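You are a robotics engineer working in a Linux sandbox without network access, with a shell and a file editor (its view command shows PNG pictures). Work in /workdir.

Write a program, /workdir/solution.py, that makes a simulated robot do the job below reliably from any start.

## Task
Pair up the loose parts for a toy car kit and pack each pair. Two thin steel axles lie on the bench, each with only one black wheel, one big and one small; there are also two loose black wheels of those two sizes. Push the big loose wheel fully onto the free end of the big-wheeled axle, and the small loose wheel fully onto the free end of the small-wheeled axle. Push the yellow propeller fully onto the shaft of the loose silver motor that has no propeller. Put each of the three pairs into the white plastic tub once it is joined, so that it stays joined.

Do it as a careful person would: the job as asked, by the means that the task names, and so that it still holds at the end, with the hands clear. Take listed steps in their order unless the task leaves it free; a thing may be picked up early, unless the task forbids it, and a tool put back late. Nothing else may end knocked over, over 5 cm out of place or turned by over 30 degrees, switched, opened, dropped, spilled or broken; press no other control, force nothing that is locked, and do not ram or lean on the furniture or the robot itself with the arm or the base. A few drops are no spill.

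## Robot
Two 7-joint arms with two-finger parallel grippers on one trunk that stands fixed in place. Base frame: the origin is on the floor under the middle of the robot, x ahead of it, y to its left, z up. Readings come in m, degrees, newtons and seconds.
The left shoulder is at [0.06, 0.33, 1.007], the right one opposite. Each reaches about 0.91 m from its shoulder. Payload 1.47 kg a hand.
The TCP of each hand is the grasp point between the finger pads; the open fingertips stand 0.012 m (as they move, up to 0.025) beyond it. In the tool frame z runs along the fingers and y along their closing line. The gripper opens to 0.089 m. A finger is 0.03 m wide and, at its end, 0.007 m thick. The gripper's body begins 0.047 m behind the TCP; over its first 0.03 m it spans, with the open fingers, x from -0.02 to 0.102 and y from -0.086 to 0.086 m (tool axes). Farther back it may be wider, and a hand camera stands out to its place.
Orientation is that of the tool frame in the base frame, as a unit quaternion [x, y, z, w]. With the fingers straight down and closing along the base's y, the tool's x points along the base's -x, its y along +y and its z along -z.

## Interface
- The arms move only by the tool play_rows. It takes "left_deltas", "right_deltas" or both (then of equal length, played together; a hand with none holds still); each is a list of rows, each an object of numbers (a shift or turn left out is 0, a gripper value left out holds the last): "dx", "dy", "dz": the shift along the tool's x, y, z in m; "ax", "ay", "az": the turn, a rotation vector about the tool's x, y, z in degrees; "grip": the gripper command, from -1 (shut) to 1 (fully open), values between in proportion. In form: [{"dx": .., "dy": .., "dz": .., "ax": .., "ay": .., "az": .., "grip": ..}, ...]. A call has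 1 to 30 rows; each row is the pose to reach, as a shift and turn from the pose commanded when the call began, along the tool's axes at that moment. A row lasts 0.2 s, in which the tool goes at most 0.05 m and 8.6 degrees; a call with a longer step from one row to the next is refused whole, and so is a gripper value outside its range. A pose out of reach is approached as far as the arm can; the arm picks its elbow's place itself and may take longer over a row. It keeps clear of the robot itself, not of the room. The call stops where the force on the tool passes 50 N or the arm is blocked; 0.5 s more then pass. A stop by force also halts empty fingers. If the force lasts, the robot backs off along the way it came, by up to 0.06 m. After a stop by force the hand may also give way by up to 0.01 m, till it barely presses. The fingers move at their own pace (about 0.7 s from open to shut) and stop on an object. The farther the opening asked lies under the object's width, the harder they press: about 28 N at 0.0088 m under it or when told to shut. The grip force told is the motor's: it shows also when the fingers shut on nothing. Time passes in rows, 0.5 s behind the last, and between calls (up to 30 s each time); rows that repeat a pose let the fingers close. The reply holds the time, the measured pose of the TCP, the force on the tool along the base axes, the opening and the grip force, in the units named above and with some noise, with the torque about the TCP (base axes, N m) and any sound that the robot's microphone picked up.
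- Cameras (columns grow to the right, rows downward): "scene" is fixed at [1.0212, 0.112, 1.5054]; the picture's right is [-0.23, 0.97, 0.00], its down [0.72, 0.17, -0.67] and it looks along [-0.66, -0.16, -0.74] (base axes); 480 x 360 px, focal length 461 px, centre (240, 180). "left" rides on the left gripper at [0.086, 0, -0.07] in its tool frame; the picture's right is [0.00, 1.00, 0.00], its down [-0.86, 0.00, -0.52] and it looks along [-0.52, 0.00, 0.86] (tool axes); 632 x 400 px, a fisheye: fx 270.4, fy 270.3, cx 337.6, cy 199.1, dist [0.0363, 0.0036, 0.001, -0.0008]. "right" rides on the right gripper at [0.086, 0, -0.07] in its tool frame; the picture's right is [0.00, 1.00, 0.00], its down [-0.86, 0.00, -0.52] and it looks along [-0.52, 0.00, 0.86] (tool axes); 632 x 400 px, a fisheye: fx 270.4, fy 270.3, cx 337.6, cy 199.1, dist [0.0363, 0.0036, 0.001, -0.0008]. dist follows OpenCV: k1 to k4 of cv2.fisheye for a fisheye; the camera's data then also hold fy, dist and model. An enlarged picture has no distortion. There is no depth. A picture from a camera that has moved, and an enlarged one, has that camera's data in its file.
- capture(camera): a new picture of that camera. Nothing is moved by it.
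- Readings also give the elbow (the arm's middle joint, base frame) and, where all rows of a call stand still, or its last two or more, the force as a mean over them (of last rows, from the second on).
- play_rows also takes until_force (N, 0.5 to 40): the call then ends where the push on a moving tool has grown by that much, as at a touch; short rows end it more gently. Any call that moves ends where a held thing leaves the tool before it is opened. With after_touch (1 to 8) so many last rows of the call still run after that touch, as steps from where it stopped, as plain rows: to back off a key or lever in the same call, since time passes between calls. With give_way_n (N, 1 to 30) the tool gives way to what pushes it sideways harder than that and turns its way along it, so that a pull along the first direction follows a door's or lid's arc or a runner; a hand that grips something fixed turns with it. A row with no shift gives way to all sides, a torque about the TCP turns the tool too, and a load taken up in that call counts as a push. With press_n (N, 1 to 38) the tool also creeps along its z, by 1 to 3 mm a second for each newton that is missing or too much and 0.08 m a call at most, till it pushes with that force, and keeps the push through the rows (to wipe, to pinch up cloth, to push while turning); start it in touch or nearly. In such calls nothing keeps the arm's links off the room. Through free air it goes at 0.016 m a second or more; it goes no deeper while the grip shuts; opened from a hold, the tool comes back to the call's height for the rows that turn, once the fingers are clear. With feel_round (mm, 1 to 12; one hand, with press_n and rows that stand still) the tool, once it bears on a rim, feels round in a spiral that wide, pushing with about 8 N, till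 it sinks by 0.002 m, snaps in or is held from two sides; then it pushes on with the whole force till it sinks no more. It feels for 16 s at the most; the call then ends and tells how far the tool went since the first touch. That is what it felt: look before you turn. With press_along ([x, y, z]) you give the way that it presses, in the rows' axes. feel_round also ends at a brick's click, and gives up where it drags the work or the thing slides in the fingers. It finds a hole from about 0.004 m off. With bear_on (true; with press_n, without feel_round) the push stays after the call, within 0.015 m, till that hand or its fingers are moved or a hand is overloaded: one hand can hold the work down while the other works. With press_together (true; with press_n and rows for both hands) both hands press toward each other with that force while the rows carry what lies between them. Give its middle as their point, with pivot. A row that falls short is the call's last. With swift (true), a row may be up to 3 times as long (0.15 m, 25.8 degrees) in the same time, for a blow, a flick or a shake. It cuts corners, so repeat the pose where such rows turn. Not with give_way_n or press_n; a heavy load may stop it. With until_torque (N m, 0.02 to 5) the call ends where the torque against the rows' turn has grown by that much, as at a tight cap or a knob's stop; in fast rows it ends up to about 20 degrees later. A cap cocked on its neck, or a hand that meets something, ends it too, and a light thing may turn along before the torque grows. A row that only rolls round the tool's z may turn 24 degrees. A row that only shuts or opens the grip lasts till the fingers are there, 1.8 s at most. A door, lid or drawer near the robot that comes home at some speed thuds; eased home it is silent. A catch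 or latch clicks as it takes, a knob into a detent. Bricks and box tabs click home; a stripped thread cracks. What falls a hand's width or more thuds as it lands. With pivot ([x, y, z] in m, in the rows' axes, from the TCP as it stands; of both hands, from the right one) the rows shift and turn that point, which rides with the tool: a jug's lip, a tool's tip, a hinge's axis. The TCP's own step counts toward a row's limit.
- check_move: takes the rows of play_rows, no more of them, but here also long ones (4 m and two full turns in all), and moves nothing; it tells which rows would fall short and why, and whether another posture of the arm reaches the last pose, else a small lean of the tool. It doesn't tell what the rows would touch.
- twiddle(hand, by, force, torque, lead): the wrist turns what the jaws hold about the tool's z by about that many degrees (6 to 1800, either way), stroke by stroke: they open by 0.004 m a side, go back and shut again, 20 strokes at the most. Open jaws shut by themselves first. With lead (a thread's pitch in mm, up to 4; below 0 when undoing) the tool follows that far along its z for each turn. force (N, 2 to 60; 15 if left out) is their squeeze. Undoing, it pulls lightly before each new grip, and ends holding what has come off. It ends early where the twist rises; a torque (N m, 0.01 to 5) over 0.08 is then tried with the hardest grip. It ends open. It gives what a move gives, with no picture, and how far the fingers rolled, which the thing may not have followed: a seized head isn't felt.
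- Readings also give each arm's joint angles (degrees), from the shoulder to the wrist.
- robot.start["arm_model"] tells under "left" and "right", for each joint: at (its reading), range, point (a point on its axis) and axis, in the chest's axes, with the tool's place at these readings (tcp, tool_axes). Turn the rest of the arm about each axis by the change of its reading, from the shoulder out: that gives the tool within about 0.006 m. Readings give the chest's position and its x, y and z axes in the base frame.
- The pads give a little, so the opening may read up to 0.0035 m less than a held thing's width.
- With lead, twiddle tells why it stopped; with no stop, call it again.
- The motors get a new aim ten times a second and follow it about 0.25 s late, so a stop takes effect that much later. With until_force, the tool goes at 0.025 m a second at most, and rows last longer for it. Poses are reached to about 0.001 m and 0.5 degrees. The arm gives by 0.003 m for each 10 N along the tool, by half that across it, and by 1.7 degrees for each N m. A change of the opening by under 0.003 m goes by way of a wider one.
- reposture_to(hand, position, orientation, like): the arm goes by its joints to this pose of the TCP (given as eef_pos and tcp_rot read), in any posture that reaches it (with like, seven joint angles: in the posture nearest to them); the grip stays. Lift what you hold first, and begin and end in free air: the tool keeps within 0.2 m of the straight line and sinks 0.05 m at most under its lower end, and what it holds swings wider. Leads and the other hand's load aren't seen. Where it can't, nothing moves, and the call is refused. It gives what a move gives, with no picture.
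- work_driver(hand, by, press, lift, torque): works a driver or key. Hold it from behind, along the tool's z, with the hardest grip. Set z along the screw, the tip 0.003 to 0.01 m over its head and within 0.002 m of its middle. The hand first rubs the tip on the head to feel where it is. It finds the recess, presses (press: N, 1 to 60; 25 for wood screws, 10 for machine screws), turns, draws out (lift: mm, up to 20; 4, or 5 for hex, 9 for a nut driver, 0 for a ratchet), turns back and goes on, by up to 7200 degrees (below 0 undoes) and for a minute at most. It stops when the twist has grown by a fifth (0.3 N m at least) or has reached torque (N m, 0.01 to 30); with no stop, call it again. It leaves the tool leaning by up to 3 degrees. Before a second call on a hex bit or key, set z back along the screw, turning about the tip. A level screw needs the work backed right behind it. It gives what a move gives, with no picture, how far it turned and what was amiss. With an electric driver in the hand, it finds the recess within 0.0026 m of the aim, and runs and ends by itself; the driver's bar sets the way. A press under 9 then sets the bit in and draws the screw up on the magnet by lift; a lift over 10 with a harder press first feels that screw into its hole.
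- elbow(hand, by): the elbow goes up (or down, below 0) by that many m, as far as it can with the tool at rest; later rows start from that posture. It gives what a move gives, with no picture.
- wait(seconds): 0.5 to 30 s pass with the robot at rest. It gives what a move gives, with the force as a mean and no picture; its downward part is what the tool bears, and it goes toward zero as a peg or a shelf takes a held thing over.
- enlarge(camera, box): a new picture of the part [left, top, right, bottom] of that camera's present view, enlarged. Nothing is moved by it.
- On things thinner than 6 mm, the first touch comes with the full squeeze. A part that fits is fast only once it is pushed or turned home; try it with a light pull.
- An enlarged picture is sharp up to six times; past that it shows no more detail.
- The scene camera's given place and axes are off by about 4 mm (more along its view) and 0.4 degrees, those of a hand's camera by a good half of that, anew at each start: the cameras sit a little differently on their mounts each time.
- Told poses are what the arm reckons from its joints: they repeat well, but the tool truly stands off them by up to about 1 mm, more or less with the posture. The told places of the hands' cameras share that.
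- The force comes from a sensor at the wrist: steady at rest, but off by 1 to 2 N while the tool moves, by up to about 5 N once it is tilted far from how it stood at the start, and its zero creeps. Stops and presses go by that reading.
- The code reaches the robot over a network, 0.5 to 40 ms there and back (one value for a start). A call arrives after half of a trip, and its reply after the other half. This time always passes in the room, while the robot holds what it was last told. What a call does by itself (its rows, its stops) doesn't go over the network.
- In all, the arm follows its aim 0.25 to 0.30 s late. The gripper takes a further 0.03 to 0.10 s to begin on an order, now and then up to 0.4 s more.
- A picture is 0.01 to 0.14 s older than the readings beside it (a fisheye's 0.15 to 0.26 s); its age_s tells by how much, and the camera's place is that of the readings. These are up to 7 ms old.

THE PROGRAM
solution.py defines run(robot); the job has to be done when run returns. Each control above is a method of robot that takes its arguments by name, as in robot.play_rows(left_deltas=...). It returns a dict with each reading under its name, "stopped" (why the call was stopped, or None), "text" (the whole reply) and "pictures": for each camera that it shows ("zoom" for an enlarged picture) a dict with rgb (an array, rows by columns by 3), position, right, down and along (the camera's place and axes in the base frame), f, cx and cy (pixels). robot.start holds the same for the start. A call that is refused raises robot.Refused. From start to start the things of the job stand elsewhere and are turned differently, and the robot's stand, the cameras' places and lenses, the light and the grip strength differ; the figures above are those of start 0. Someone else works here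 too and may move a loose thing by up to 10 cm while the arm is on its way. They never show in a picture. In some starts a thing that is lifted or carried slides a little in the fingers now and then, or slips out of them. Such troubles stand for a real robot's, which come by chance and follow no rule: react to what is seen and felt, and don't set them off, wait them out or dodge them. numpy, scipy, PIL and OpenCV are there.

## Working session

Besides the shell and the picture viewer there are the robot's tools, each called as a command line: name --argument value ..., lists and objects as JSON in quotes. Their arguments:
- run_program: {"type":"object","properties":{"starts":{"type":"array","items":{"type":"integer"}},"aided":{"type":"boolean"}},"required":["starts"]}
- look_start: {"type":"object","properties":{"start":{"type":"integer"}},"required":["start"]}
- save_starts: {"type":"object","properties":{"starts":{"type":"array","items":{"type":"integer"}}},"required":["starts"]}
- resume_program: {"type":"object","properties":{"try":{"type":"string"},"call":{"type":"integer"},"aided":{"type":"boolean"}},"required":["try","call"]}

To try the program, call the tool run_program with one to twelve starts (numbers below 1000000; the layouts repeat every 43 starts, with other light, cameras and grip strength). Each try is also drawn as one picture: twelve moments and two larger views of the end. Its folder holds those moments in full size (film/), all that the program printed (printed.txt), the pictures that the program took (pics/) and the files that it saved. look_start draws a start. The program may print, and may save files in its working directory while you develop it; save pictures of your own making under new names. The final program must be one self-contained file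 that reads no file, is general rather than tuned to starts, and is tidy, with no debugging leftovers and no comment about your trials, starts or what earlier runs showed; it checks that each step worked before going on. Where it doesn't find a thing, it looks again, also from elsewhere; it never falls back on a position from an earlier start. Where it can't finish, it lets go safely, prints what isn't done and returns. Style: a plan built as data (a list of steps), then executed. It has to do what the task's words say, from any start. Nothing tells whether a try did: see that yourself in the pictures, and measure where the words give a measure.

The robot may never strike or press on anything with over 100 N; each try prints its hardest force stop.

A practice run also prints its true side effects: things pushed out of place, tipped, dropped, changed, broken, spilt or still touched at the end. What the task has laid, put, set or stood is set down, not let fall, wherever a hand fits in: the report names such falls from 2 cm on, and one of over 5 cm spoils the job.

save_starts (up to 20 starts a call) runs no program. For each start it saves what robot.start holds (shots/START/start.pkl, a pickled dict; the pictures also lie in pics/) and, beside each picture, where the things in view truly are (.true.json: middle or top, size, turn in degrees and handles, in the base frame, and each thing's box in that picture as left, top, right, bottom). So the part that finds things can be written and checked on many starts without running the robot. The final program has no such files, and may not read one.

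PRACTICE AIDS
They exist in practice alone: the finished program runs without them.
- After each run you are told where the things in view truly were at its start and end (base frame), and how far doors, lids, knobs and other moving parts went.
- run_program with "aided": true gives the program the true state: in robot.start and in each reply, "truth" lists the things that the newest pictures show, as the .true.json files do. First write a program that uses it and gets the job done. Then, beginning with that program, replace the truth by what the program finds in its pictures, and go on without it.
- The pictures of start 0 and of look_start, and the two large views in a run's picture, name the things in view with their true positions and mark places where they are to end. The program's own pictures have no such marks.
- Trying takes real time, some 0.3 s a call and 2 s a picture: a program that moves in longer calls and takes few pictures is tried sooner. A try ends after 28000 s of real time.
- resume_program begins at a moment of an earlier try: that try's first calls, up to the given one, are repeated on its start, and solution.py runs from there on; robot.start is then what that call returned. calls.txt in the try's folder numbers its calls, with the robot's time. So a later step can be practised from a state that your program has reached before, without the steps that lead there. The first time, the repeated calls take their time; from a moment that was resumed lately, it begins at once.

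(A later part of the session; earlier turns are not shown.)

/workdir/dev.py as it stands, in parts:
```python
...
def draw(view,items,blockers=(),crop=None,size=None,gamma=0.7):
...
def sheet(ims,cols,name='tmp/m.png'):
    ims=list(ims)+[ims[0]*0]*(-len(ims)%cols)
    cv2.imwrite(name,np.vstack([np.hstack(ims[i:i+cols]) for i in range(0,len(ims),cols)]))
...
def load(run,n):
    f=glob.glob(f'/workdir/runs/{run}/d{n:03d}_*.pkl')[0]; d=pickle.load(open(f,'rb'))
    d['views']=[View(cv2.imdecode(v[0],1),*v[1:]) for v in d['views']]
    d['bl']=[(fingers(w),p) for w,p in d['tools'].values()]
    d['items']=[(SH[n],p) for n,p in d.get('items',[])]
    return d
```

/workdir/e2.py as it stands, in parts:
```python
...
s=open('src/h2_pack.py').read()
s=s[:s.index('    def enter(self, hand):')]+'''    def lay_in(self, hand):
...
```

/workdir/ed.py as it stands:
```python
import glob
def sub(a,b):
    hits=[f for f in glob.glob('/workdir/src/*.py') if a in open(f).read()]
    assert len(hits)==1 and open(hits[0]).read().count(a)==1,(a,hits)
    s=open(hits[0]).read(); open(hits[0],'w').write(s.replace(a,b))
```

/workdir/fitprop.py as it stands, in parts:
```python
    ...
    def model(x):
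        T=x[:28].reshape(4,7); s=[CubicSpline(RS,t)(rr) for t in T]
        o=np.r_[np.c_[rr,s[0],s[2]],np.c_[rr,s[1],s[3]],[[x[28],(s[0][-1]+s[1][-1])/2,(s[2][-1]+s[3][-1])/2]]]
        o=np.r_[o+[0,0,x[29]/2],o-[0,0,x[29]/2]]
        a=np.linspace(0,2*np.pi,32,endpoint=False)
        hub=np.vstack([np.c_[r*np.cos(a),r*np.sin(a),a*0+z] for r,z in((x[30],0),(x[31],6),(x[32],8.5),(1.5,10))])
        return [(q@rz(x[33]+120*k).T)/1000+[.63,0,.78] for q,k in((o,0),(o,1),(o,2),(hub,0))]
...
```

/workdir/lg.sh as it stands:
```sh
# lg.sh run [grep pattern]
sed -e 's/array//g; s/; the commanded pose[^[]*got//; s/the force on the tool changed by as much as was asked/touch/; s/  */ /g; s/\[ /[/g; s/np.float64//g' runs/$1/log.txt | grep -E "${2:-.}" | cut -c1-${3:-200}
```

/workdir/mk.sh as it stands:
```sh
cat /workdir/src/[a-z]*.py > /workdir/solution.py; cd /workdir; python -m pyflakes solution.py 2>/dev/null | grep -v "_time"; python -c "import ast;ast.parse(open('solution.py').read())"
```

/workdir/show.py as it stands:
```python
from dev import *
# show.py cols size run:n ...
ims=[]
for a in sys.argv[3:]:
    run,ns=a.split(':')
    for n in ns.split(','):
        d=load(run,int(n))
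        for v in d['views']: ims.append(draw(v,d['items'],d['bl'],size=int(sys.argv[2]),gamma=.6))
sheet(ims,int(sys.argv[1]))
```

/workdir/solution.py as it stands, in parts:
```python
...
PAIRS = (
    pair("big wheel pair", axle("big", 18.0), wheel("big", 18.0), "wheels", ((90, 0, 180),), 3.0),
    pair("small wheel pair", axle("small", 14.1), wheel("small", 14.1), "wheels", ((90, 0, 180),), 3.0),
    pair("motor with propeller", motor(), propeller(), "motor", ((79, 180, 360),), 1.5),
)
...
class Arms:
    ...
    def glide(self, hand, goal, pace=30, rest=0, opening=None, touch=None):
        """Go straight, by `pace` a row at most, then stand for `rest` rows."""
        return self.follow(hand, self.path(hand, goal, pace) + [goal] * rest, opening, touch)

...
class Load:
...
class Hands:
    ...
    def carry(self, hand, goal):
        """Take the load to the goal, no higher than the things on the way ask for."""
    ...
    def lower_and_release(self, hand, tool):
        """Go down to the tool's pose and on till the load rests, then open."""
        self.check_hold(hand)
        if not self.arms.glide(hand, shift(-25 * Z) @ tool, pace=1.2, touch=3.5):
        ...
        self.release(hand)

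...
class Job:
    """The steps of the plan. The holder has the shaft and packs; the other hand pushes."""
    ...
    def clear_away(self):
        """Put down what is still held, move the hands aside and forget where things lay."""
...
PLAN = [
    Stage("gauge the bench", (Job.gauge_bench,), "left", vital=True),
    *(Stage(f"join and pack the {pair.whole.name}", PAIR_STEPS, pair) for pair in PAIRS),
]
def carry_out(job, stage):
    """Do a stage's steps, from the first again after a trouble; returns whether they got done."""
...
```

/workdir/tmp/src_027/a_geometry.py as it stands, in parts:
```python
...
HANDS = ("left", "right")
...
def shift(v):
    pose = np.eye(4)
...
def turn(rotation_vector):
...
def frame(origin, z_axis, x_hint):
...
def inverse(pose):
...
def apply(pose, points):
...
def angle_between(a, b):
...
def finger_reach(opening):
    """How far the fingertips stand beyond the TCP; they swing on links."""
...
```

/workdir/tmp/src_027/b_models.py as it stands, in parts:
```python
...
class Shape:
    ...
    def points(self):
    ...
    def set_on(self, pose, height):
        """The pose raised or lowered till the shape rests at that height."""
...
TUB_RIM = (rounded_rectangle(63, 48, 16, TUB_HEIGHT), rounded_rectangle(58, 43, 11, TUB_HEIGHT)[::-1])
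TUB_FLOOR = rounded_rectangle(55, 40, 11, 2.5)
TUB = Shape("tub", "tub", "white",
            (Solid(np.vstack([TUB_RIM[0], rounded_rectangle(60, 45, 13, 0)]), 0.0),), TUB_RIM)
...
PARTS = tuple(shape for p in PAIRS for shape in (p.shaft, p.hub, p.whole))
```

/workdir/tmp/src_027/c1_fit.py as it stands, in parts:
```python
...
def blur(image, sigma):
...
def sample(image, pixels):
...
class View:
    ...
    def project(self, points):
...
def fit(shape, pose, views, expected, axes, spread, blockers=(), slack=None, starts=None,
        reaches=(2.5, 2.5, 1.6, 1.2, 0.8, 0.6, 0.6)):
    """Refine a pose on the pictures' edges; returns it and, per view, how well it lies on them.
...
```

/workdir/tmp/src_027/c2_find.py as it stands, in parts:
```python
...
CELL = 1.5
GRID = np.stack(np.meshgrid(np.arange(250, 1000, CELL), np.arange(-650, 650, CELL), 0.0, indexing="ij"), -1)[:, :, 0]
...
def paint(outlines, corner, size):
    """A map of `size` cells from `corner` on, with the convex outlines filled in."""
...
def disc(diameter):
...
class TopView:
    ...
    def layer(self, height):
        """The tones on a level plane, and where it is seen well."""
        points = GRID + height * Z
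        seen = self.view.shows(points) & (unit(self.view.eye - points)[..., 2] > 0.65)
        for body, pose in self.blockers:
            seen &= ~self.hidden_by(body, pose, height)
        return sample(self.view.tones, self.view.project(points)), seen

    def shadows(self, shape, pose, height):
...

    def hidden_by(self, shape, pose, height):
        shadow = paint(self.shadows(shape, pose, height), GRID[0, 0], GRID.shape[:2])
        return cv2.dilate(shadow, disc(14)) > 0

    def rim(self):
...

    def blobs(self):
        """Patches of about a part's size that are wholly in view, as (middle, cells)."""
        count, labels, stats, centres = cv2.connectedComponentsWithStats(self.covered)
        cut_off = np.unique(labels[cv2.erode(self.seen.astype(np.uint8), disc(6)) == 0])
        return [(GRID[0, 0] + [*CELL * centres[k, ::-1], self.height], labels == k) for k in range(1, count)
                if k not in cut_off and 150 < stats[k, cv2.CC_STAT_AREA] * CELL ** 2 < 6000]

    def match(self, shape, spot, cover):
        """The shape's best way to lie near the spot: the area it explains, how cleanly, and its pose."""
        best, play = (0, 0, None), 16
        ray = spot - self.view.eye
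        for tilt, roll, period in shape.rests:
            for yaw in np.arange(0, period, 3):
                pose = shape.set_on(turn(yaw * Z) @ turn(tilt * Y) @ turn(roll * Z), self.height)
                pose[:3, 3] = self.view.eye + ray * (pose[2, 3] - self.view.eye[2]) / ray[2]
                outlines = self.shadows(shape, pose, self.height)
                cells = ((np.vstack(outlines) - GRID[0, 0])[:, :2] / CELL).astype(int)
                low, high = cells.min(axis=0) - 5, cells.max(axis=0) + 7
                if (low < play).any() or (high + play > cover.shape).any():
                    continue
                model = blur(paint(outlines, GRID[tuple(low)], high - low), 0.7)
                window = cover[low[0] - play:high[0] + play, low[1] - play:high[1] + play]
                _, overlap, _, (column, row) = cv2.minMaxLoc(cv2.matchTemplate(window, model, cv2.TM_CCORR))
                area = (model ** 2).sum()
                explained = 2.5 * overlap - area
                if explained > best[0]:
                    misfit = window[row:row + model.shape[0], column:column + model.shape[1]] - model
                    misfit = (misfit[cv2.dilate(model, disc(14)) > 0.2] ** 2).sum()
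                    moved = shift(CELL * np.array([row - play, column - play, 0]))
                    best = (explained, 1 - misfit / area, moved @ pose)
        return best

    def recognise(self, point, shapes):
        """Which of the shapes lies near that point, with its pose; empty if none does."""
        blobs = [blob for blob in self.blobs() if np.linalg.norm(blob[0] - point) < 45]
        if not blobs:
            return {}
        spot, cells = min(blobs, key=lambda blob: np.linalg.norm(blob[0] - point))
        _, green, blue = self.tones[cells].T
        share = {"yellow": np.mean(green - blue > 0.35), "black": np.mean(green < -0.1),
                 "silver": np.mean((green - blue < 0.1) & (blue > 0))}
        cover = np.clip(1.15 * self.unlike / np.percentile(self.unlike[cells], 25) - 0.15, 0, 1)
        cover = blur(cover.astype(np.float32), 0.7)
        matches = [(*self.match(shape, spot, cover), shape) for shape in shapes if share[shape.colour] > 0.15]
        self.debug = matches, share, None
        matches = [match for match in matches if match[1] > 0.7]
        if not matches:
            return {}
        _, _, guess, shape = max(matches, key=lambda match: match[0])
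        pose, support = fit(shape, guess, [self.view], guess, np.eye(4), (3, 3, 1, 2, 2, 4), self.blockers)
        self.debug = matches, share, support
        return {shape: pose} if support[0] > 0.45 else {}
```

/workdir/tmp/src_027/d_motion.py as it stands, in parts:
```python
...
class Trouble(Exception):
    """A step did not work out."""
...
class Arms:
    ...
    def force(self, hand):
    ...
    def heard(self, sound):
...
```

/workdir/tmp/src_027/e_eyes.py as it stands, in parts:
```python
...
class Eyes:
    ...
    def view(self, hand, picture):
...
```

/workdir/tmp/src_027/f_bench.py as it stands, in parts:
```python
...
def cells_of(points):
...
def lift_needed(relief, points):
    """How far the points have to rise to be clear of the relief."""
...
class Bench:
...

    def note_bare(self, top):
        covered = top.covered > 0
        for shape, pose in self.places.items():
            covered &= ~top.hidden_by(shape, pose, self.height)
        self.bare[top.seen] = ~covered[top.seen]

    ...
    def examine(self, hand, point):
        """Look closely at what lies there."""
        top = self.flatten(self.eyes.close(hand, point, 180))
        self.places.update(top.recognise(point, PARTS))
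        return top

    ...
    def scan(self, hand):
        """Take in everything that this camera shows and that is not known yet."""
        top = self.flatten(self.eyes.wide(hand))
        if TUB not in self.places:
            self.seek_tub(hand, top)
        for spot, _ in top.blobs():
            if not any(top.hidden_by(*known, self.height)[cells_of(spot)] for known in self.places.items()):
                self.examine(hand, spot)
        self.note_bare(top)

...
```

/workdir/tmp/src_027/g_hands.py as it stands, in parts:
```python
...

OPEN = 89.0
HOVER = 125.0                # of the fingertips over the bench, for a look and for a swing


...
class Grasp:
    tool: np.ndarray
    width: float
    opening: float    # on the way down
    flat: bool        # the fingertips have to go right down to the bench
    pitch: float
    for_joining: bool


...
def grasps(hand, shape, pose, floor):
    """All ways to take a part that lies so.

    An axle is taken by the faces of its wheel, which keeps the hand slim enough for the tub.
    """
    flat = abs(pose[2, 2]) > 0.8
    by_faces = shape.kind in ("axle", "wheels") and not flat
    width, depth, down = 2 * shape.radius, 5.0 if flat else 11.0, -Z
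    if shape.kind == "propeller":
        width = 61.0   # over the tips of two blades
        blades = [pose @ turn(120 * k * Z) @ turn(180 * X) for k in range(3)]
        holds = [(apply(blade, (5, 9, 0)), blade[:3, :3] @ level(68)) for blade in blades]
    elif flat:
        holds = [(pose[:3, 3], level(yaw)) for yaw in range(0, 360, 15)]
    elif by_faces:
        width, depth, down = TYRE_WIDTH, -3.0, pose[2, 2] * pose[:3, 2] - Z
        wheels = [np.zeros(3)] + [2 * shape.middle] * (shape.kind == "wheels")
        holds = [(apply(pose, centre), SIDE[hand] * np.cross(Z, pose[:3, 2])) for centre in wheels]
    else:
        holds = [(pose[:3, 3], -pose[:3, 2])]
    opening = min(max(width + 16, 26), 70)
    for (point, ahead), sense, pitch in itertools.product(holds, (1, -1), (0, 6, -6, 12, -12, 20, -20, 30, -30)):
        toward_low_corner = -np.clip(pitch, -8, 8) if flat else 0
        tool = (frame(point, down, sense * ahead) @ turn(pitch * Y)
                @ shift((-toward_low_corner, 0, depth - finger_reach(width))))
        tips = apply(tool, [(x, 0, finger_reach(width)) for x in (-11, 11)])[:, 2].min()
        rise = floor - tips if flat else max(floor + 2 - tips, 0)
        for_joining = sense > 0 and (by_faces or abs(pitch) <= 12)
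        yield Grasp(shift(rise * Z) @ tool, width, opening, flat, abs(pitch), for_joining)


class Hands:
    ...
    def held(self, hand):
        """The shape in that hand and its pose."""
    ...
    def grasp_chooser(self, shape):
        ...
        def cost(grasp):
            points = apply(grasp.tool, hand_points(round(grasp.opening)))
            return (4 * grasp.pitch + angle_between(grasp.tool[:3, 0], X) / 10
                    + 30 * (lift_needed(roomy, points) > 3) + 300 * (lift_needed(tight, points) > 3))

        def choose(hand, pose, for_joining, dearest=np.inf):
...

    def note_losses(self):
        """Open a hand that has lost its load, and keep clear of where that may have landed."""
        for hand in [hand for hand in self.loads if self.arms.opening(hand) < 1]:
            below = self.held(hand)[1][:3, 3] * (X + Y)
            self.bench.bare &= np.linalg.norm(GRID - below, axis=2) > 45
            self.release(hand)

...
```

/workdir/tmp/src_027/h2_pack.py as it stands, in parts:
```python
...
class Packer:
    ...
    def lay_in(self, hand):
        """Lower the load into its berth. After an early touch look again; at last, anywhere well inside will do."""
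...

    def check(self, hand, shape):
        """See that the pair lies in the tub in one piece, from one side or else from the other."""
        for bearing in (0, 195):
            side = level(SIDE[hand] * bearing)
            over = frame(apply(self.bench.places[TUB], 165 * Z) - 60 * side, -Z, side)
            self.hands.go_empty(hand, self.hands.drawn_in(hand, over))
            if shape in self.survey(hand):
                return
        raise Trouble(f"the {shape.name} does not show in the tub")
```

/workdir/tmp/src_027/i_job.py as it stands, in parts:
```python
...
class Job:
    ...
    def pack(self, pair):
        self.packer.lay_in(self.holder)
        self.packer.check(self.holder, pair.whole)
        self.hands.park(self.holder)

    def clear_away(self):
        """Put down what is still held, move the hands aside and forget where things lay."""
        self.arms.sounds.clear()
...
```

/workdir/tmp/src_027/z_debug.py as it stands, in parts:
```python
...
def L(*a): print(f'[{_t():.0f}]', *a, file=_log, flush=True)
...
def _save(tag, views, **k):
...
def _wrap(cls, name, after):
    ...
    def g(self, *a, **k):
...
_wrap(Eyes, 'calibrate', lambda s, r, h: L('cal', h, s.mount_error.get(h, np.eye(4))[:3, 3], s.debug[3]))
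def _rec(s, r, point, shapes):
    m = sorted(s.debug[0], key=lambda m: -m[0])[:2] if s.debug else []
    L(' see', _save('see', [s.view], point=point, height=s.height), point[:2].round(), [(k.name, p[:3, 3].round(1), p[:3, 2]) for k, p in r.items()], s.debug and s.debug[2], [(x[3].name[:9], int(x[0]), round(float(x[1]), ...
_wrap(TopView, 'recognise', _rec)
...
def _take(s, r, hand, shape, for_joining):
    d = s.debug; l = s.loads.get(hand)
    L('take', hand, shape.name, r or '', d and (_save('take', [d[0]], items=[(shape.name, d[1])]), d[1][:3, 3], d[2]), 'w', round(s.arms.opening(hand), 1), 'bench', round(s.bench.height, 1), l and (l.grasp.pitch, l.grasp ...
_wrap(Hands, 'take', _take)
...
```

```bash
cd /workdir && cat > e7.py <<'E'
from ed import sub
sub('''        for body, pose in self.blockers:
            seen &= ~self.hidden_by(body, pose, height)
        return sample(self.view.tones, self.view.project(points)), seen
''','''        return sample(self.view.tones, self.view.project(points)), seen & ~self.hidden_by(self.blockers, height)
''')
sub('''    def hidden_by(self, shape, pose, height):
        shadow = paint(self.shadows(shape, pose, height), GRID[0, 0], GRID.shape[:2])
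        return cv2.dilate(shadow, disc(14)) > 0
''','''    def hidden_by(self, things, height, margin=7):
        """Where the things, each a (shape, pose), hide a level plane."""
        outlines = [shadow for shape, pose in things for shadow in self.shadows(shape, pose, height)]
        return cv2.dilate(paint(outlines, GRID[0, 0], GRID.shape[:2]), disc(2 * margin)) > 0
''')
sub('''    def blobs(self):
        """Patches of about a part's size that are wholly in view, as (middle, cells)."""
        count, labels, stats, centres = cv2.connectedComponentsWithStats(self.covered)
''','''    def blobs(self, known):
        """Patches of about a part's size, wholly in view and besides the known things, as (middle, cells)."""
        fresh = cv2.morphologyEx(self.covered * ~self.hidden_by(known, self.height, 3), cv2.MORPH_OPEN, disc(8))
        count, labels, stats, centres = cv2.connectedComponentsWithStats(fresh)
''')
sub('def match(self, shape, spot, cover):','def match(self, shape, spot, cover, hidden):')
sub('''                    misfit = window[row:row + model.shape[0], column:column + model.shape[1]] - model
                    misfit = (misfit[cv2.dilate(model, disc(14)) > 0.2] ** 2).sum()
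                    moved = shift(CELL * np.array([row - play, column - play, 0]))
                    best = (explained, 1 - misfit / area, moved @ pose)
''','''                    moved = np.array([row, column]) - play
                    under = tuple(map(slice, low + moved, high + moved))
                    misfit = np.where(hidden[under], 0.6 * model, cover[under] - model)
                    misfit = (misfit[cv2.dilate(model, disc(14)) > 0.2] ** 2).sum()
                    best = (explained, 1 - misfit / area, shift([*CELL * moved, 0]) @ pose)
''')
sub('def recognise(self, point, shapes):','def recognise(self, point, shapes, known):')
sub('for blob in self.blobs() if','for blob in self.blobs(known) if')
sub('''        cover = blur(cover.astype(np.float32), 0.7)
        matches = [(*self.match(shape, spot, cover), shape) for shape in shapes if share[shape.colour] > 0.15]
''','''        hidden = self.hidden_by(known, self.height, 3)
        cover = np.where(hidden, 0.35, blur(cover, 0.7)).astype(np.float32)
        matches = [(*self.match(shape, spot, cover, hidden), shape) for shape in shapes if share[shape.colour] > 0.15]
''')
sub('np.eye(4), (3, 3, 1, 2, 2, 4), self.blockers)','np.eye(4), (3, 3, 1, 2, 2, 4), self.blockers + known)')
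sub('''    def note_bare(self, top):
        covered = top.covered > 0
        for shape, pose in self.places.items():
            covered &= ~top.hidden_by(shape, pose, self.height)
''','''    def known(self):
        return list(self.places.items())

    def note_bare(self, top):
        covered = (top.covered > 0) & ~top.hidden_by(self.known(), self.height)
''')
sub('top.recognise(point, PARTS))','top.recognise(point, PARTS, self.known()))')
sub('''        for spot, _ in top.blobs():
            if not any(top.hidden_by(*known, self.height)[cells_of(spot)] for known in self.places.items()):
''','''        for spot, _ in top.blobs(self.known()):
            if not top.hidden_by(self.known(), self.height)[cells_of(spot)]:
''')
sub('def _rec(s, r, point, shapes):','def _rec(s, r, point, shapes, known):')
sub("_save('see', [s.view], point=point, height=s.height)","_save('see', [s.view], point=point, height=s.height, known=[(k.name, p) for k, p in known], items=[(k.name, p) for k, p in r.items()])")

# leaning grasps
sub('''    pitch: float
    for_joining: bool''','''    slant: float
    for_joining: bool''')
sub('''    An axle is taken by the faces of its wheel, which keeps the hand slim enough for the tub.
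''','''    An axle is taken by the faces of its wheel, which keeps the hand slim enough for the tub.
    Round a motor the hand may also lean to the side, away from what stands next to it.
''')
sub('width, depth, down = 2 * shape.radius, 5.0 if flat else 11.0, -Z','width, depth, down, leans = 2 * shape.radius, 5.0 if flat else 11.0, -Z, (0,)')
sub('''        holds = [(pose[:3, 3], -pose[:3, 2])]
    opening = min(max(width + 16, 26), 70)
    for (point, ahead), sense, pitch in itertools.product(holds, (1, -1), (0, 6, -6, 12, -12, 20, -20, 30, -30)):
''','''        holds, leans = [(pose[:3, 3], -pose[:3, 2])], (0, 8, -8, 15, -15)
    opening = min(max(width + 16, 26), 70)
    corners = [(x, side * (gap / 2 + 7), finger_reach(gap))
               for x in (-11, 11) for side in (1, -1) for gap in (width, opening)]
    for (point, ahead), sense, pitch, lean in itertools.product(holds, (1, -1), PITCHES, leans):
''')
sub('''        tool = (frame(point, down, sense * ahead) @ turn(pitch * Y)
''','''        tool = (frame(point, down, sense * ahead) @ turn(lean * X) @ turn(pitch * Y)
''')
sub('''        tips = apply(tool, [(x, 0, finger_reach(width)) for x in (-11, 11)])[:, 2].min()
''','''        tips = apply(tool, corners)[:, 2].min()
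''')
sub('''        for_joining = sense > 0 and (by_faces or abs(pitch) <= 12)
        yield Grasp(shift(rise * Z) @ tool, width, opening, flat, abs(pitch), for_joining)
''','''        for_joining = sense > 0 and not lean and (by_faces or abs(pitch) <= 12)
        yield Grasp(shift(rise * Z) @ tool, width, opening, flat, abs(pitch) + 2 * abs(lean), for_joining)
''')
sub('''OPEN = 89.0
HOVER = 125.0                # of''','''OPEN = 89.0
PITCHES = (0, 6, -6, 12, -12, 20, -20, 30, -30)
HOVER = 125.0   # of''')
sub('''            return (4 * grasp.pitch + angle_between(grasp.tool[:3, 0], X) / 10
                    + 30 * (lift_needed(roomy, points) > 3) + 300 * (lift_needed(tight, points) > 3))
''','''            clashes = np.sum(tight[cells_of(points)] > points[:, 2] + 3)
            return (4 * grasp.slant + angle_between(grasp.tool[:3, 0], X) / 10
                    + 30 * (lift_needed(roomy, points) > 3) + 300 * clashes)
''')
sub('l.grasp.pitch','l.grasp.slant')

# a slip over the tub
sub('''    def check(self, hand, shape):
        """See that the pair lies in the tub in one piece, from one side or else from the other."""
''','''    def note_fall(self, hand):
        """Whether the hand has lost its load over the tub, so that it is to be looked for in there."""
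        if not (self.hands.lost(hand) and TUB in self.bench.places):
            return False
        shape, pose = self.hands.held(hand)
        fallen = shape.set_on(inverse(self.bench.places[TUB]) @ pose, TUB_FLOOR[0, 2])
        inside = (np.abs(apply(fallen, shape.middle)) < TUB_RIM[0].max(axis=0) + 15).all()
        if inside:
            print(f"The {shape.name} slipped out of the fingers over the tub.")
            self.contents[shape] = fallen
            self.hands.note_losses()
        return inside

    def check(self, hand, shape):
        """See that the pair lies in the tub in one piece, from one side or else from the other."""
        if self.arms.heard("pop"):
            raise Trouble(f"the {shape.name} has come apart")
''')
sub('''    def note_losses(self):
        """Open a hand that has lost its load, and keep clear of where that may have landed."""
        for hand in [hand for hand in self.loads if self.arms.opening(hand) < 1]:
''','''    def lost(self, hand):
        return hand in self.loads and self.arms.opening(hand) < 1

    def note_losses(self):
        """Open a hand that has lost its load, and keep clear of where that may have landed."""
        for hand in filter(self.lost, HANDS):
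''')
sub('''        self.packer.lay_in(self.holder)
''','''        try:
            self.packer.lay_in(self.holder)
        except Trouble:
            if not self.packer.note_fall(self.holder):
                raise
''')
E
python e7.py && sh mk.sh && cat mkres.py && ls tmp/*.py && sed -n 1,3p runs/028_start33/calls.txt && grep -n "" runs/028_start33/calls.txt | sed -n 215,241p | cut -c1-130
```

```text
# mkres.py run n body.py : solution.py that rebuilds the joiner's state from a measure pkl
from dev import *
import re,os
run,n,body=sys.argv[1],int(sys.argv[2]),sys.argv[3]
d=load(run,n); log=open(f'runs/{run}/log.txt').read()
cal={h:[float(x) for x in re.search(rf'cal {h} \[([^\]]*)\]',log).group(1).split()] for h in HANDS}
loads={h:(name,p.tolist()) for h,(name,p) in d['before'].items()}
os.system('sh mk.sh')
open('solution.py','a').write(f'''
def setup(robot):
    job = Job(robot); job.bench.height = 780.0
    job.eyes.mount_error = {{h: shift(v) for h, v in {cal}.items()}}
    for h, (name, p) in {loads}.items():
        shape = next(s for s in PARTS if s.name == name)
        job.hands.loads[h] = Load(shape, np.array(p), Grasp(frame((580, 0, 800), -Z, X), job.arms.opening(h), 70, False, 0, True))
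    j = Joiner(job.hands, next(p for p in PAIRS if p.shaft is job.hands.loads["right"].shape), "right")
    j.camera_side = job.arms.pose("left")[:3, 0]
    return job, j
'''+open(body).read())
tmp/drops.py
tmp/find_hole.py
tmp/x1.py
tmp/x2.py
tmp/x_hold.py
1 0.0 s capture
2 0.1 s capture
3 1.6 s reposture_to
215:215 339.9 s play_rows
216:216 341.7 s play_rows
217:217 342.7 s play_rows
218:218 343.6 s play_rows
219:219 345.6 s play_rows
220:220 345.6 s enlarge
221:221 347.5 s play_rows
222:222 348.5 s play_rows
223:223 350.6 s reposture_to
224:224 351.6 s play_rows
225:225 353.7 s play_rows
226:226 357.1 s play_rows
227:227 358.0 s play_rows
228:228 358.1 s enlarge
229:229 358.2 s enlarge
230:230 359.8 s play_rows
231:231 360.8 s play_rows
232:232 364.5 s play_rows
233:233 367.9 s play_rows
234:234 369.1 s play_rows
235:235 371.6 s play_rows
236:236 372.8 s reposture_to
237:237 373.9 s play_rows
238:238 374.0 s enlarge
239:239 374.1 s enlarge
240:240 377.5 s reposture_to
241:241 378.3 s play_rows
```

```bash
cd /workdir && python - <<'E'
from ed import sub
sub('0.6 * model, cover','0.8 * model, cover')
E
cat > mkres2.py <<'E'
# mkres2.py run n body.py : state before packing the motor, from a survey pkl
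from dev import *
import re,os
run,n,body=sys.argv[1],int(sys.argv[2]),sys.argv[3]
d=load(run,n); log=open(f'runs/{run}/log.txt').read()
cal={h:[float(x) for x in re.search(rf'cal {h} \[([^\]]*)\]',log).group(1).split()] for h in HANDS}
inh=(inverse(d['tools']['right'][1])@d['held'][0][1]).tolist()
cont=[(inverse(d['tub'])@p).tolist() for s,p in d['items']]
os.system('sh mk.sh')
open('solution.py','a').write(f'''
def setup(robot):
    job = Job(robot); job.bench.height = 780.3
    job.eyes.mount_error = {{h: shift(v) for h, v in {cal}.items()}}
    job.hands.loads["right"] = Load(PAIRS[2].whole, np.array({inh}), Grasp(frame((580, 0, 800), -Z, X), 27.4, 44, False, 0, True))
    job.bench.places[TUB] = np.array({d['tub'].tolist()}); job.bench.tub_heading = job.bench.places[TUB][:3, 0]
    job.packer.contents = {{p.whole: np.array(c) for p, c in zip(PAIRS, {cont})}}
    job.bench.bare[:] = (GRID[..., 0] < 720) & (GRID[..., 0] > 470)
    return job
'''+open(body).read())
E
cat > tmp/x3.py <<'E'
def run(robot):
    job = setup(robot); h = job.hands; tub = job.bench.places[TUB]; load = h.loads["right"]
    # beside the tub's near end, 36 mm from its rim, leaning away
    out = tub[:3, 0] * np.sign(tub[1, 0])
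    point = tub[:3, 3] + (63 + 37) * out + 30 * Z
    tool = frame(point, -Z - 0.27 * out, X) @ shift(-load.pose[:3, 3])
    h.carry("right", shift(60 * Z) @ tool)
    job.arms.glide("right", shift(12 * Z) @ tool, pace=5, touch=4)
    h.lower_and_release("right", tool)
    job.clear_away()
    print(carry_out(job, PLAN[3]))
E
python mkres2.py 028_start33 37 tmp/x3.py
```

```text
(no output)
```

resume_program --try "028_start33" --call 224 --aided true

```text
start 33: the program ran to its end; ended at 645 s after 223 calls; force stops 0; side effects: none; picture: runs/029_start33/film.png
truly, at the start (base frame, m): big wheel set middle [0.598, 0.05, 0.798], turned -90.0 degrees; tub for flat batteries middle [0.638, -0.3, 0.815], turned 96.0 degrees; small wheel set middle [0.647, -0.15, 0.794], turned -90.0 degrees; can motor middle [0.637, 0.17, 0.794], turned -90.0 degrees; big pull-off wheel middle [0.54, -0.07, 0.785], turned -90.0 degrees; small pull-off wheel middle [0.54, 0.15, 0.785], turned -90.0 degrees; yellow propeller middle [0.682, -0.045, 0.785], turned -90.0 degrees
truly, at the end (base frame, m): big wheel set middle [0.657, -0.293, 0.8], turned 6.0 degrees; tub for flat batteries middle [0.64, -0.3, 0.815], turned 96.0 degrees; small wheel set middle [0.621, -0.295, 0.796], turned 6.0 degrees; can motor middle [0.614, -0.208, 0.798], turned -96.0 degrees; small pull-off wheel middle [0.618, -0.261, 0.796], turned 6.0 degrees; yellow propeller middle [0.589, -0.209, 0.806], turned 143.0 degrees; big pull-off wheel middle [0.654, -0.258, 0.8], turned 5.0 degrees; kitchen scale tare button middle [0.779, -0.34, 0.799], slid to -0.0 (shut 0.0, open 0.002); battery clip middle [0.803, 0.349, 0.806], turned -139.0 degrees
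truly, parts that move: front car wheels turns from 0 (shut) to 360 (open) degrees: -0.1 at the start, -0.1 to -0.1 on the way, -0.1 at the end; rear car wheels turns from 0 (shut) to 360 (open) degrees: -0.1 at the start, -0.1 to -0.1 on the way, -0.1 at the end; pink car propeller turns from 0 (shut) to 360 (open) degrees: -0 at the start, -0 to -0 on the way, -0 at the end; kitchen scale tare button slides from 0 (shut) to 2 (open) mm: -0 at the start, -0 to -0 on the way, -0 at the end; vice screw bar turns from 0 (shut) to 200 (open) degrees: 0 at the start, 0 to 0 on the way, 0 at the end; red switch rocker turns from -12 (shut) to 12 (open) degrees: -12 at the start, -12 to -12 on the way, -12 at the end; battery test key slides from 0 (shut) to 3 (open) mm: -0 at the start, -0 to -0 on the way, -0 at the end
join and pack the motor with propeller: the fingers met something on the way down
join and pack the motor with propeller: the fingers met something on the way down
join and pack the motor with propeller: the fingers met something on the way down
join and pack the motor with propeller: the fingers met something on the way down
join and pack the motor with propeller: the motor with propeller is no longer where it was
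join and pack the motor with propeller: the fingers met something on the way down
join and pack the motor with propeller: the fingers met something on the way down
join and pack the motor with propeller: the fingers met something on the way down
False
```

```bash
cd /workdir && sh lg.sh 029_start33 . 240 | head -36; ls runs/029_start33 | head -20
```

```text
[384] tub d001 True [639.02 -300.12 780.31] 95.9 [0.82]
[384] see d002 [612. -209.] [('motor with propeller', ([621.7, -208.7, 797.3]), ([-0.99, 0.05, 0.16]))] [0.63] [('motor wit', 1348, 0.96)]
[393] see d003 [622. -209.] [('motor with propeller', ([619.5, -207.6, 798.4]), ([-0.98, 0.06, 0.17]))] [0.56] [('motor wit', 1062, 0.92), ('motor', 747, 0.84)]
[398] TROUBLE the fingers met something on the way down ['run', 'carry_out', 'bring_near', 'take', 'descend']
[398] take right motor with propeller RAISED ('d004', ([617.11, -208.6 , 795.01]), ([0.57])) w 43.6 bench 780.3 None
[417] tub d005 True [638.97 -300.26 780.25] 95.9 [0.82]
[417] see d006 [613. -210.] [('motor with propeller', ([621.4, -209. , 797.2]), ([-0.99, 0.05, 0.16]))] [0.63] [('motor wit', 1347, 0.96)]
[426] see d007 [621. -209.] [('motor with propeller', ([618.8, -207.5, 797.9]), ([-0.98, 0.06, 0.18]))] [0.53] [('motor wit', 1116, 0.91), ('motor', 762, 0.77)]
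[433] TROUBLE the fingers met something on the way down ['run', 'carry_out', 'bring_near', 'take', 'descend']
[433] take right motor with propeller RAISED ('d008', ([616.58, -207.89, 795.55]), ([0.57])) w 43.6 bench 780.3 None
[454] tub d009 True [639.43 -300.74 780.25] 95.9 [0.82]
[454] see d010 [612. -209.] [('motor with propeller', ([621.6, -208.8, 797. ]), ([-0.99, 0.05, 0.16]))] [0.63] [('motor wit', 1346, 0.96)]
[464] see d011 [622. -209.] [('motor with propeller', ([618.7, -210.7, 789.6]), ([-0.98, 0.08, 0.19]))] [0.57] [('motor wit', 1112, 0.91), ('motor', 761, 0.77)]
[469] TROUBLE the fingers met something on the way down ['run', 'carry_out', 'bring_near', 'take', 'descend']
[469] take right motor with propeller RAISED ('d012', ([616.07, -210.11, 788.51]), ([0.62])) w 43.6 bench 780.3 None
[489] tub d013 True [639.46 -300.27 780.39] 95.9 [0.82]
[489] see d014 [612. -209.] [('motor with propeller', ([621.5, -208.7, 797.3]), ([-0.99, 0.05, 0.16]))] [0.63] [('motor wit', 1352, 0.96)]
[498] see d015 [622. -209.] [('motor with propeller', ([619. , -207.5, 797.8]), ([-0.98, 0.06, 0.18]))] [0.55] [('motor wit', 1111, 0.91), ('motor', 763, 0.77)]
[506] TROUBLE the fingers met something on the way down ['run', 'carry_out', 'bring_near', 'take', 'descend']
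[506] take right motor with propeller RAISED ('d016', ([618.01, -207.58, 798.22]), ([0.55])) w 43.2 bench 780.3 None
[525] tub d017 True [639.68 -300.38 780.22] 95.9 [0.82]
[525] see d018 [612. -209.] [('motor with propeller', ([621.6, -208.6, 797.3]), ([-0.99, 0.05, 0.16]))] [0.63] [('motor wit', 1348, 0.96)]
[533] see d019 [622. -209.] [] None []
[533] TROUBLE the motor with propeller is no longer where it was ['run', 'carry_out', 'bring_near', 'take', 'confirm']
[533] take right motor with propeller RAISED None w 88.9 bench 780.3 None
[550] tub d020 True [639.81 -300.17 780.25] 95.9 [0.83]
[550] see d021 [612. -209.] [('motor with propeller', ([621.6, -208.5, 797.3]), ([-0.99, 0.05, 0.16]))] [0.63] [('motor wit', 1343, 0.96)]
[559] see d022 [622. -209.] [('motor with propeller', ([618.7, -210.4, 789.3]), ([-0.98, 0.08, 0.2 ]))] [0.56] [('motor wit', 1105, 0.91), ('motor', 759, 0.77)]
[564] TROUBLE the fingers met something on the way down ['run', 'carry_out', 'bring_near', 'take', 'descend']
[564] take right motor with propeller RAISED ('d023', ([616.25, -209.85, 788.58]), ([0.64])) w 43.9 bench 780.3 None
[584] tub d024 True [640.21 -299.88 780.31] 95.9 [0.83]
[584] see d025 [612. -209.] [('motor with propeller', ([621.6, -208.7, 797.3]), ([-0.99, 0.05, 0.16]))] [0.63] [('motor wit', 1347, 0.96)]
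[592] see d026 [622. -209.] [('motor with propeller', ([619.3, -207.4, 798.2]), ([-0.98, 0.05, 0.17]))] [0.57] [('motor wit', 1074, 0.92), ('motor', 753, 0.84)]
[600] TROUBLE the fingers met something on the way down ['run', 'carry_out', 'bring_near', 'take', 'descend']
[600] take right motor with propeller RAISED ('d027', ([617.07, -207.96, 794.76]), ([0.63])) w 43.9 bench 780.3 None
[621] tub d028 True [640.83 -299.86 780.27] 95.8 [0.82]
calls.txt
d001_tub.pkl
d002_see.pkl
d003_see.pkl
d004_take.pkl
d005_tub.pkl
d006_see.pkl
d007_see.pkl
d008_take.pkl
d009_tub.pkl
d010_see.pkl
d011_see.pkl
d012_take.pkl
d013_tub.pkl
d014_see.pkl
d015_see.pkl
d016_take.pkl
d017_tub.pkl
d018_see.pkl
d019_see.pkl
```

```bash
cd /workdir && python show.py 3 480 029_start33:2,3,4,11,12,19
```

```text
(no output)
```

View /workdir/tmp/m.png

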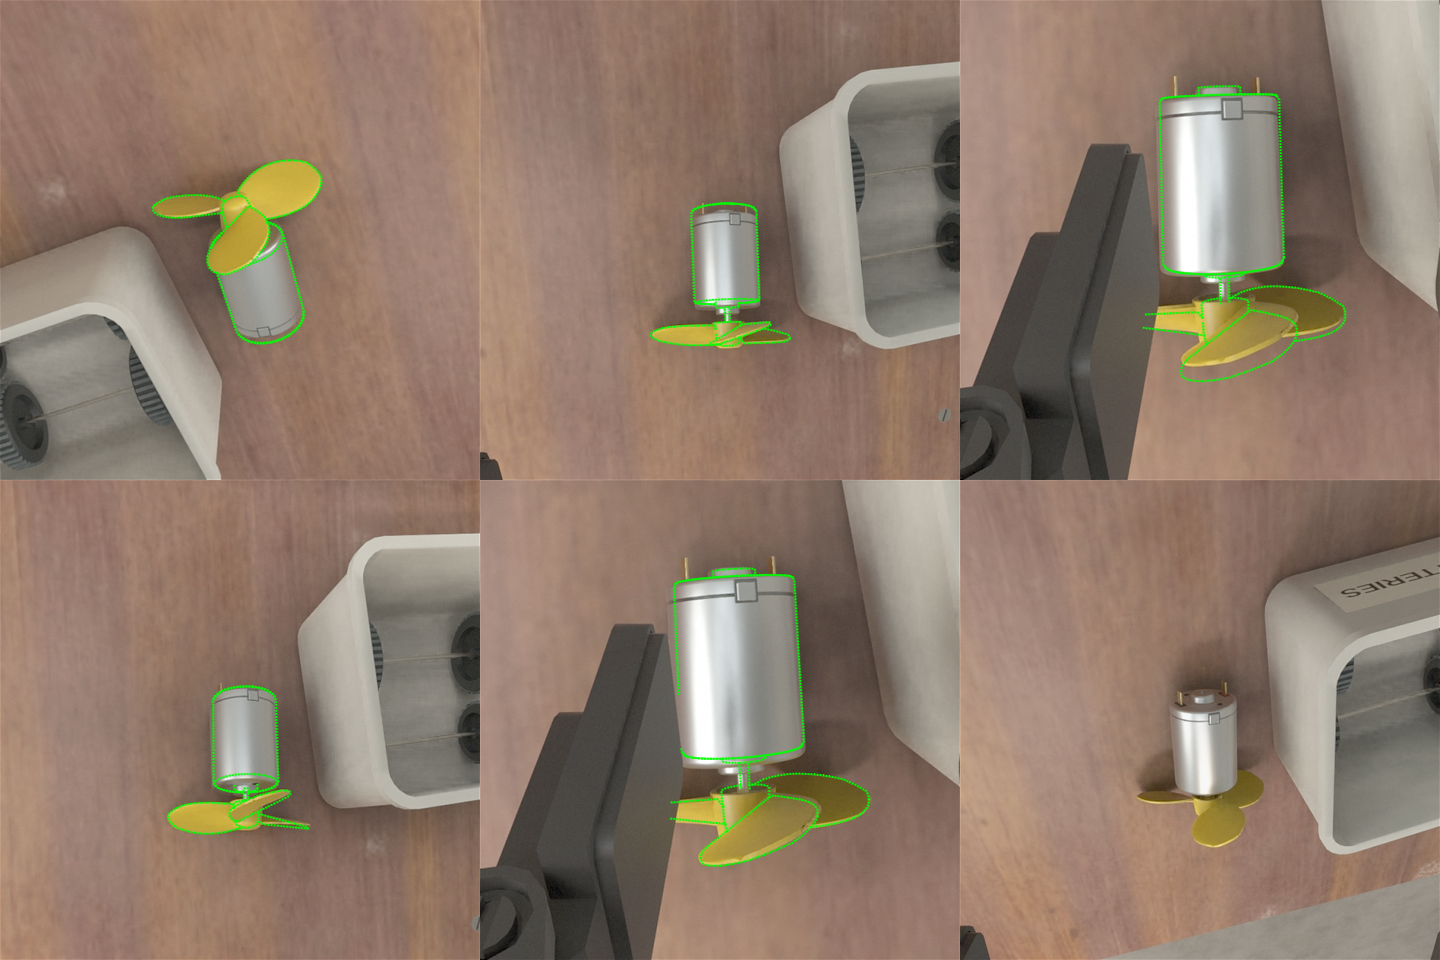

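```bash
cd /workdir && cat > e8.py <<'E'
from ed import sub
sub('''    opening = min(max(width + 16, 26), 70)
    corners = [(x, side * (gap / 2 + 7), finger_reach(gap))
               for x in (-11, 11) for side in (1, -1) for gap in (width, opening)]
    for (point, ahead), sense, pitch, lean in itertools.product(holds, (1, -1), PITCHES, leans):
''','''    for (point, ahead), sense, pitch, lean in itertools.product(holds, (1, -1), PITCHES, leans):
        opening = width + 7 if lean else min(width + 16, 70)
''')
sub('''@ shift((-toward_low_corner, 0, depth - finger_reach(width))))
        tips = apply(tool, corners)[:, 2].min()
''','''@ shift((-toward_low_corner, 0, depth - abs(lean) / 3 - finger_reach(width))))
        corners = [(x, side * (opening / 2 + 7), finger_reach(width)) for x in (-11, 11) for side in (1, -1)]
        tips = apply(tool, corners)[:, 2].min()
''')
sub("_wrap(Hands, 'take', _take)","""_wrap(Hands, 'take', _take)
_wrap(Hands, 'descend', lambda s, r, h, tool, g: r and L(' descend', tool[:3, 3], tool[:3, 2], tool[:3, 0], g.opening, 'stop', s.arms.pose(h)[:3, 3], s.arms.force(h), s.arms.state[h + '_ft_torque']))""")
E
python e8.py; sed -i 's/    print(carry_out/    globals()["ATTEMPTS"] = 3\n    print(carry_out/' tmp/x3.py; python mkres2.py 028_start33 37 tmp/x3.py
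cat > tmp/y1.py <<'E'
from dev import *
# fit motor and propeller separately in several views of the lying pair
ds=[load('029_start33',n) for n in (2,3,4,7,8,11,12,19)]
views=[d['views'][0] for d in ds]; P=PAIRS[2]; g=ds[0]['items'][0][1]
sl=[0.7*np.eye(3)]*len(views)
m,s=fit(P.shaft,g,views,g,np.eye(4),(5,5,5,5,5,5),[(P.hub,g@P.seat)],sl); print(m[:3,3],m[:3,2],s)
h,s=fit(P.hub,g@P.seat,views,g@P.seat,np.eye(4),(5,5,5,5,5,5),[(P.shaft,m)],sl); print(h[:3,3],h[:3,2],h[:3,0],s)
print((inverse(m)@h)[:3,3],P.seat[:3,3]); print('lowest',apply(m,P.shaft.points)[:,2].min(),apply(h,P.hub.points)[:,2].min())
w=P.whole.set_on(turn(79*Y)@turn(180*Z),780.3); print(w[:3,3],w[:3,2],apply(w,P.shaft.points)[:,2].min(),apply(w@P.seat,P.hub.points)[:,2].min())
sheet([draw(d['views'][0],[(P.shaft,m),(P.hub,h)],d['bl'],crop=1.2,size=400) for d in ds],4)
E
PYTHONPATH=. python tmp/y1.py
```

```text
Traceback (most recent call last):
  File "/workdir/tmp/y1.py", line 1, in <module>
    from dev import *
  File "/workdir/dev.py", line 2, in <module>
    for f in sorted(glob.glob('/workdir/src/[a-y]*.py')): exec(compile(open(f).read(),f,'exec'))
                                                          ~~~~^^^^^^^^^^^^^^^^^^^^^^^^^^^^^^^^^^
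  File "/workdir/src/a_geometry.py", line 6, in <module>
    import cv2
ModuleNotFoundError: No module named 'cv2'
```

resume_program --try "028_start33" --call 224 --aided true

```text
start 33: the program ran to its end; ended at 464 s after 74 calls; force stops 0; side effects: none; picture: runs/030_start33/film.png
truly, at the start (base frame, m): big wheel set middle [0.598, 0.05, 0.798], turned -90.0 degrees; tub for flat batteries middle [0.638, -0.3, 0.815], turned 96.0 degrees; small wheel set middle [0.647, -0.15, 0.794], turned -90.0 degrees; can motor middle [0.637, 0.17, 0.794], turned -90.0 degrees; big pull-off wheel middle [0.54, -0.07, 0.785], turned -90.0 degrees; small pull-off wheel middle [0.54, 0.15, 0.785], turned -90.0 degrees; yellow propeller middle [0.682, -0.045, 0.785], turned -90.0 degrees
truly, at the end (base frame, m): big wheel set middle [0.662, -0.291, 0.8], turned 6.0 degrees; tub for flat batteries middle [0.638, -0.3, 0.815], turned 96.0 degrees; small wheel set middle [0.614, -0.296, 0.796], turned -4.0 degrees; can motor middle [0.63, -0.292, 0.805], turned -93.0 degrees; yellow propeller middle [0.609, -0.292, 0.822], turned -167.0 degrees; small pull-off wheel middle [0.617, -0.261, 0.796], turned 176.0 degrees; big pull-off wheel middle [0.658, -0.257, 0.8], turned 6.0 degrees; kitchen scale tare button middle [0.779, -0.34, 0.799], slid to -0.0 (shut 0.0, open 0.002); battery clip middle [0.803, 0.349, 0.806], turned -139.0 degrees
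truly, parts that move: red switch rocker turns from -12 (shut) to 12 (open) degrees: -12 at the start, -12 to -12 on the way, -12 at the end; battery test key slides from 0 (shut) to 3 (open) mm: -0 at the start, -0 to -0 on the way, -0 at the end; pink car propeller turns from 0 (shut) to 360 (open) degrees: -0 at the start, -0 to -0 on the way, -0 at the end; rear car wheels turns from 0 (shut) to 360 (open) degrees: -0.1 at the start, -0.1 to -0.1 on the way, -0.1 at the end; front car wheels turns from 0 (shut) to 360 (open) degrees: -0.1 at the start, -0.1 to -0.1 on the way, -0.1 at the end; kitchen scale tare button slides from 0 (shut) to 2 (open) mm: -0 at the start, -0 to -0 on the way, -0 at the end
True
```

View /workdir/tmp/m.png

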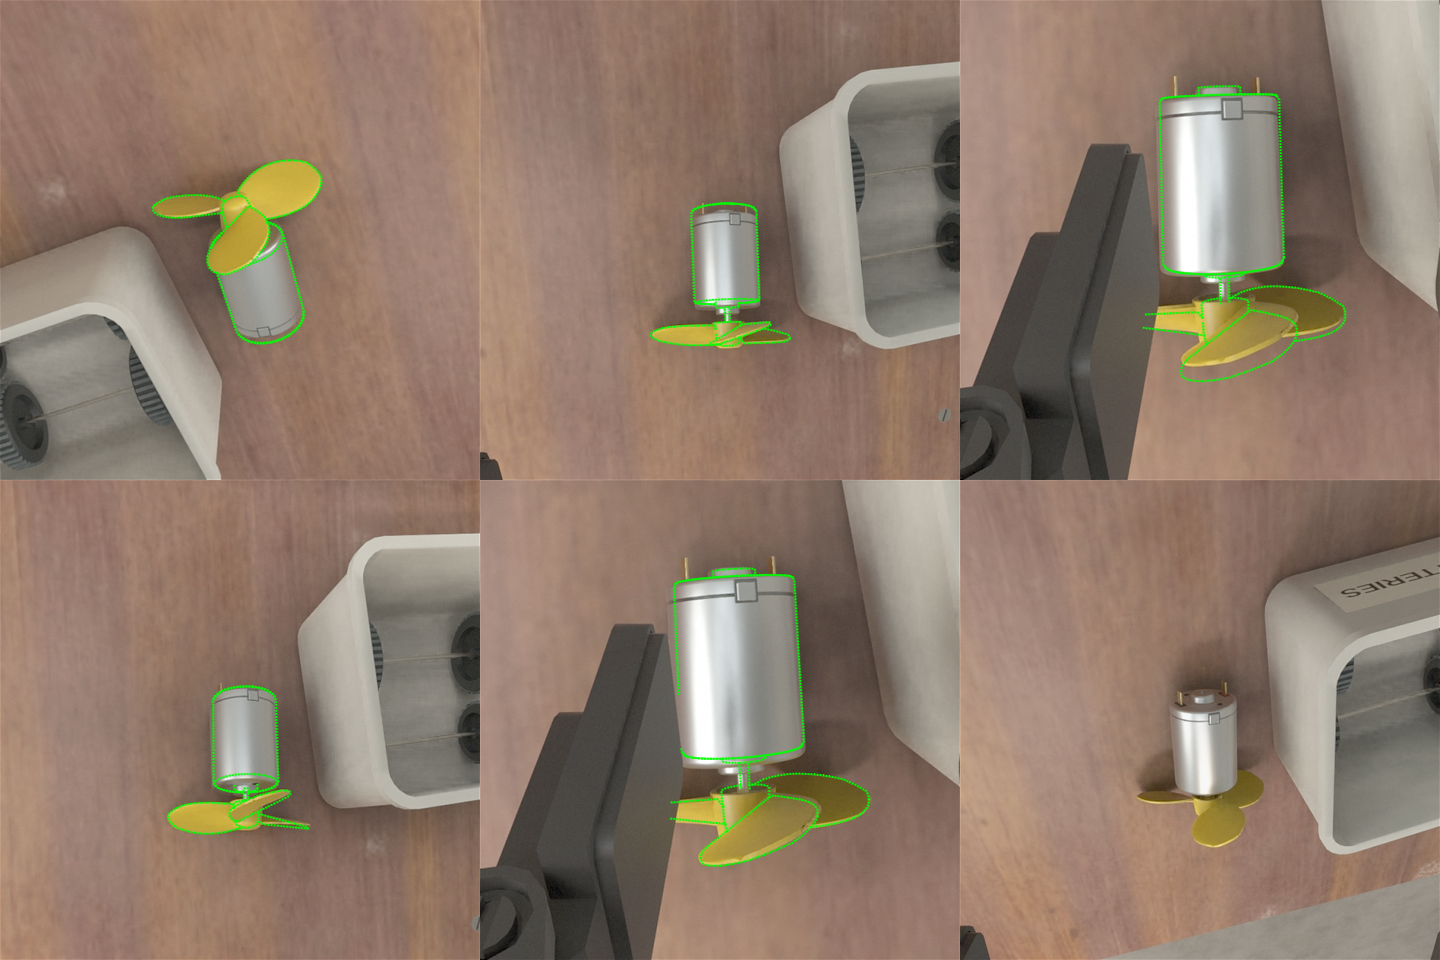

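```bash
cd /workdir && python - < tmp/y1.py; sh lg.sh 030_start33 . 220
```

```text
[ 620.25 -207.55  799.06] [-0.98  0.05  0.17] [0.89 0.45 0.38 0.4  0.42 0.42 0.29 0.4 ]
[ 587.48 -206.32  802.13] [ 0.98 -0.05 -0.17] [0.17 0.01 0.99] [0.73 0.61 0.56 0.54 0.51 0.55 0.55 0.74]
[-2.58 -0.62 32.83] [ 0.   0.  32.7]
lowest 782.4436989033096 779.9471205765666
[  0.     0.   797.22] [0.98 0.   0.19] 780.3 780.899156167765
[384] tub d001 True [639.05 -300.08 780.31] 95.9 [0.83]
[384] see d002 [613. -211.] [('motor with propeller', ([622.1, -210.1, 794.1]), ([-0.98, -0.03, 0.18]))] [0.57] [('motor wit', 1337, 0.95), ('motor', 836, 0.8)]
[392] see d003 [622. -210.] [('motor with propeller', ([620.7, -208. , 798.3]), ([-0.98, -0.03, 0.19]))] [0.5] [('motor wit', 1330, 0.9)]
[404] take right motor with propeller None w 27.7 bench 780.3 (30, ([1. , 0.04]), ([0.37, -0.28, 20.61]))
[414] set down right [582.1 2.9 817.4]
[425] see d004 [582. -2.] [('motor with propeller', ([583.3, -2.1, 797.4]), ([-0.98, 0.02, 0.19]))] [0.49] [('motor wit', 1215, 0.87)]
[438] take right motor with propeller None w 27.7 bench 780.3 (0, ([1. , -0.02]), ([0.12, 0. , 14.75]))
[444] tub d005 True [636.11 -299.78 780.05] -84.1 [0.86]
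[444] survey d006 | [0.74] n1 [-7.87 17.67 20.67] | [0.87] n1 [-9.24 -17.72 17.26]
[457] pack ('plan z', (839.0), 'stop z', (838.9), 'spare', 0.0, 'lean', 0, 'in tub', ([-7.78, -3.81, 45.53]))
[460] tub d007 True [635.88 -299.29 779.95] -83.9 [0.86]
[460] yellow 330.75
[460] survey d008 | [0.73] n1 [-8.48 25.43 20.22] | [0.7] n3 [-8.92 -21.92 17.58]
```

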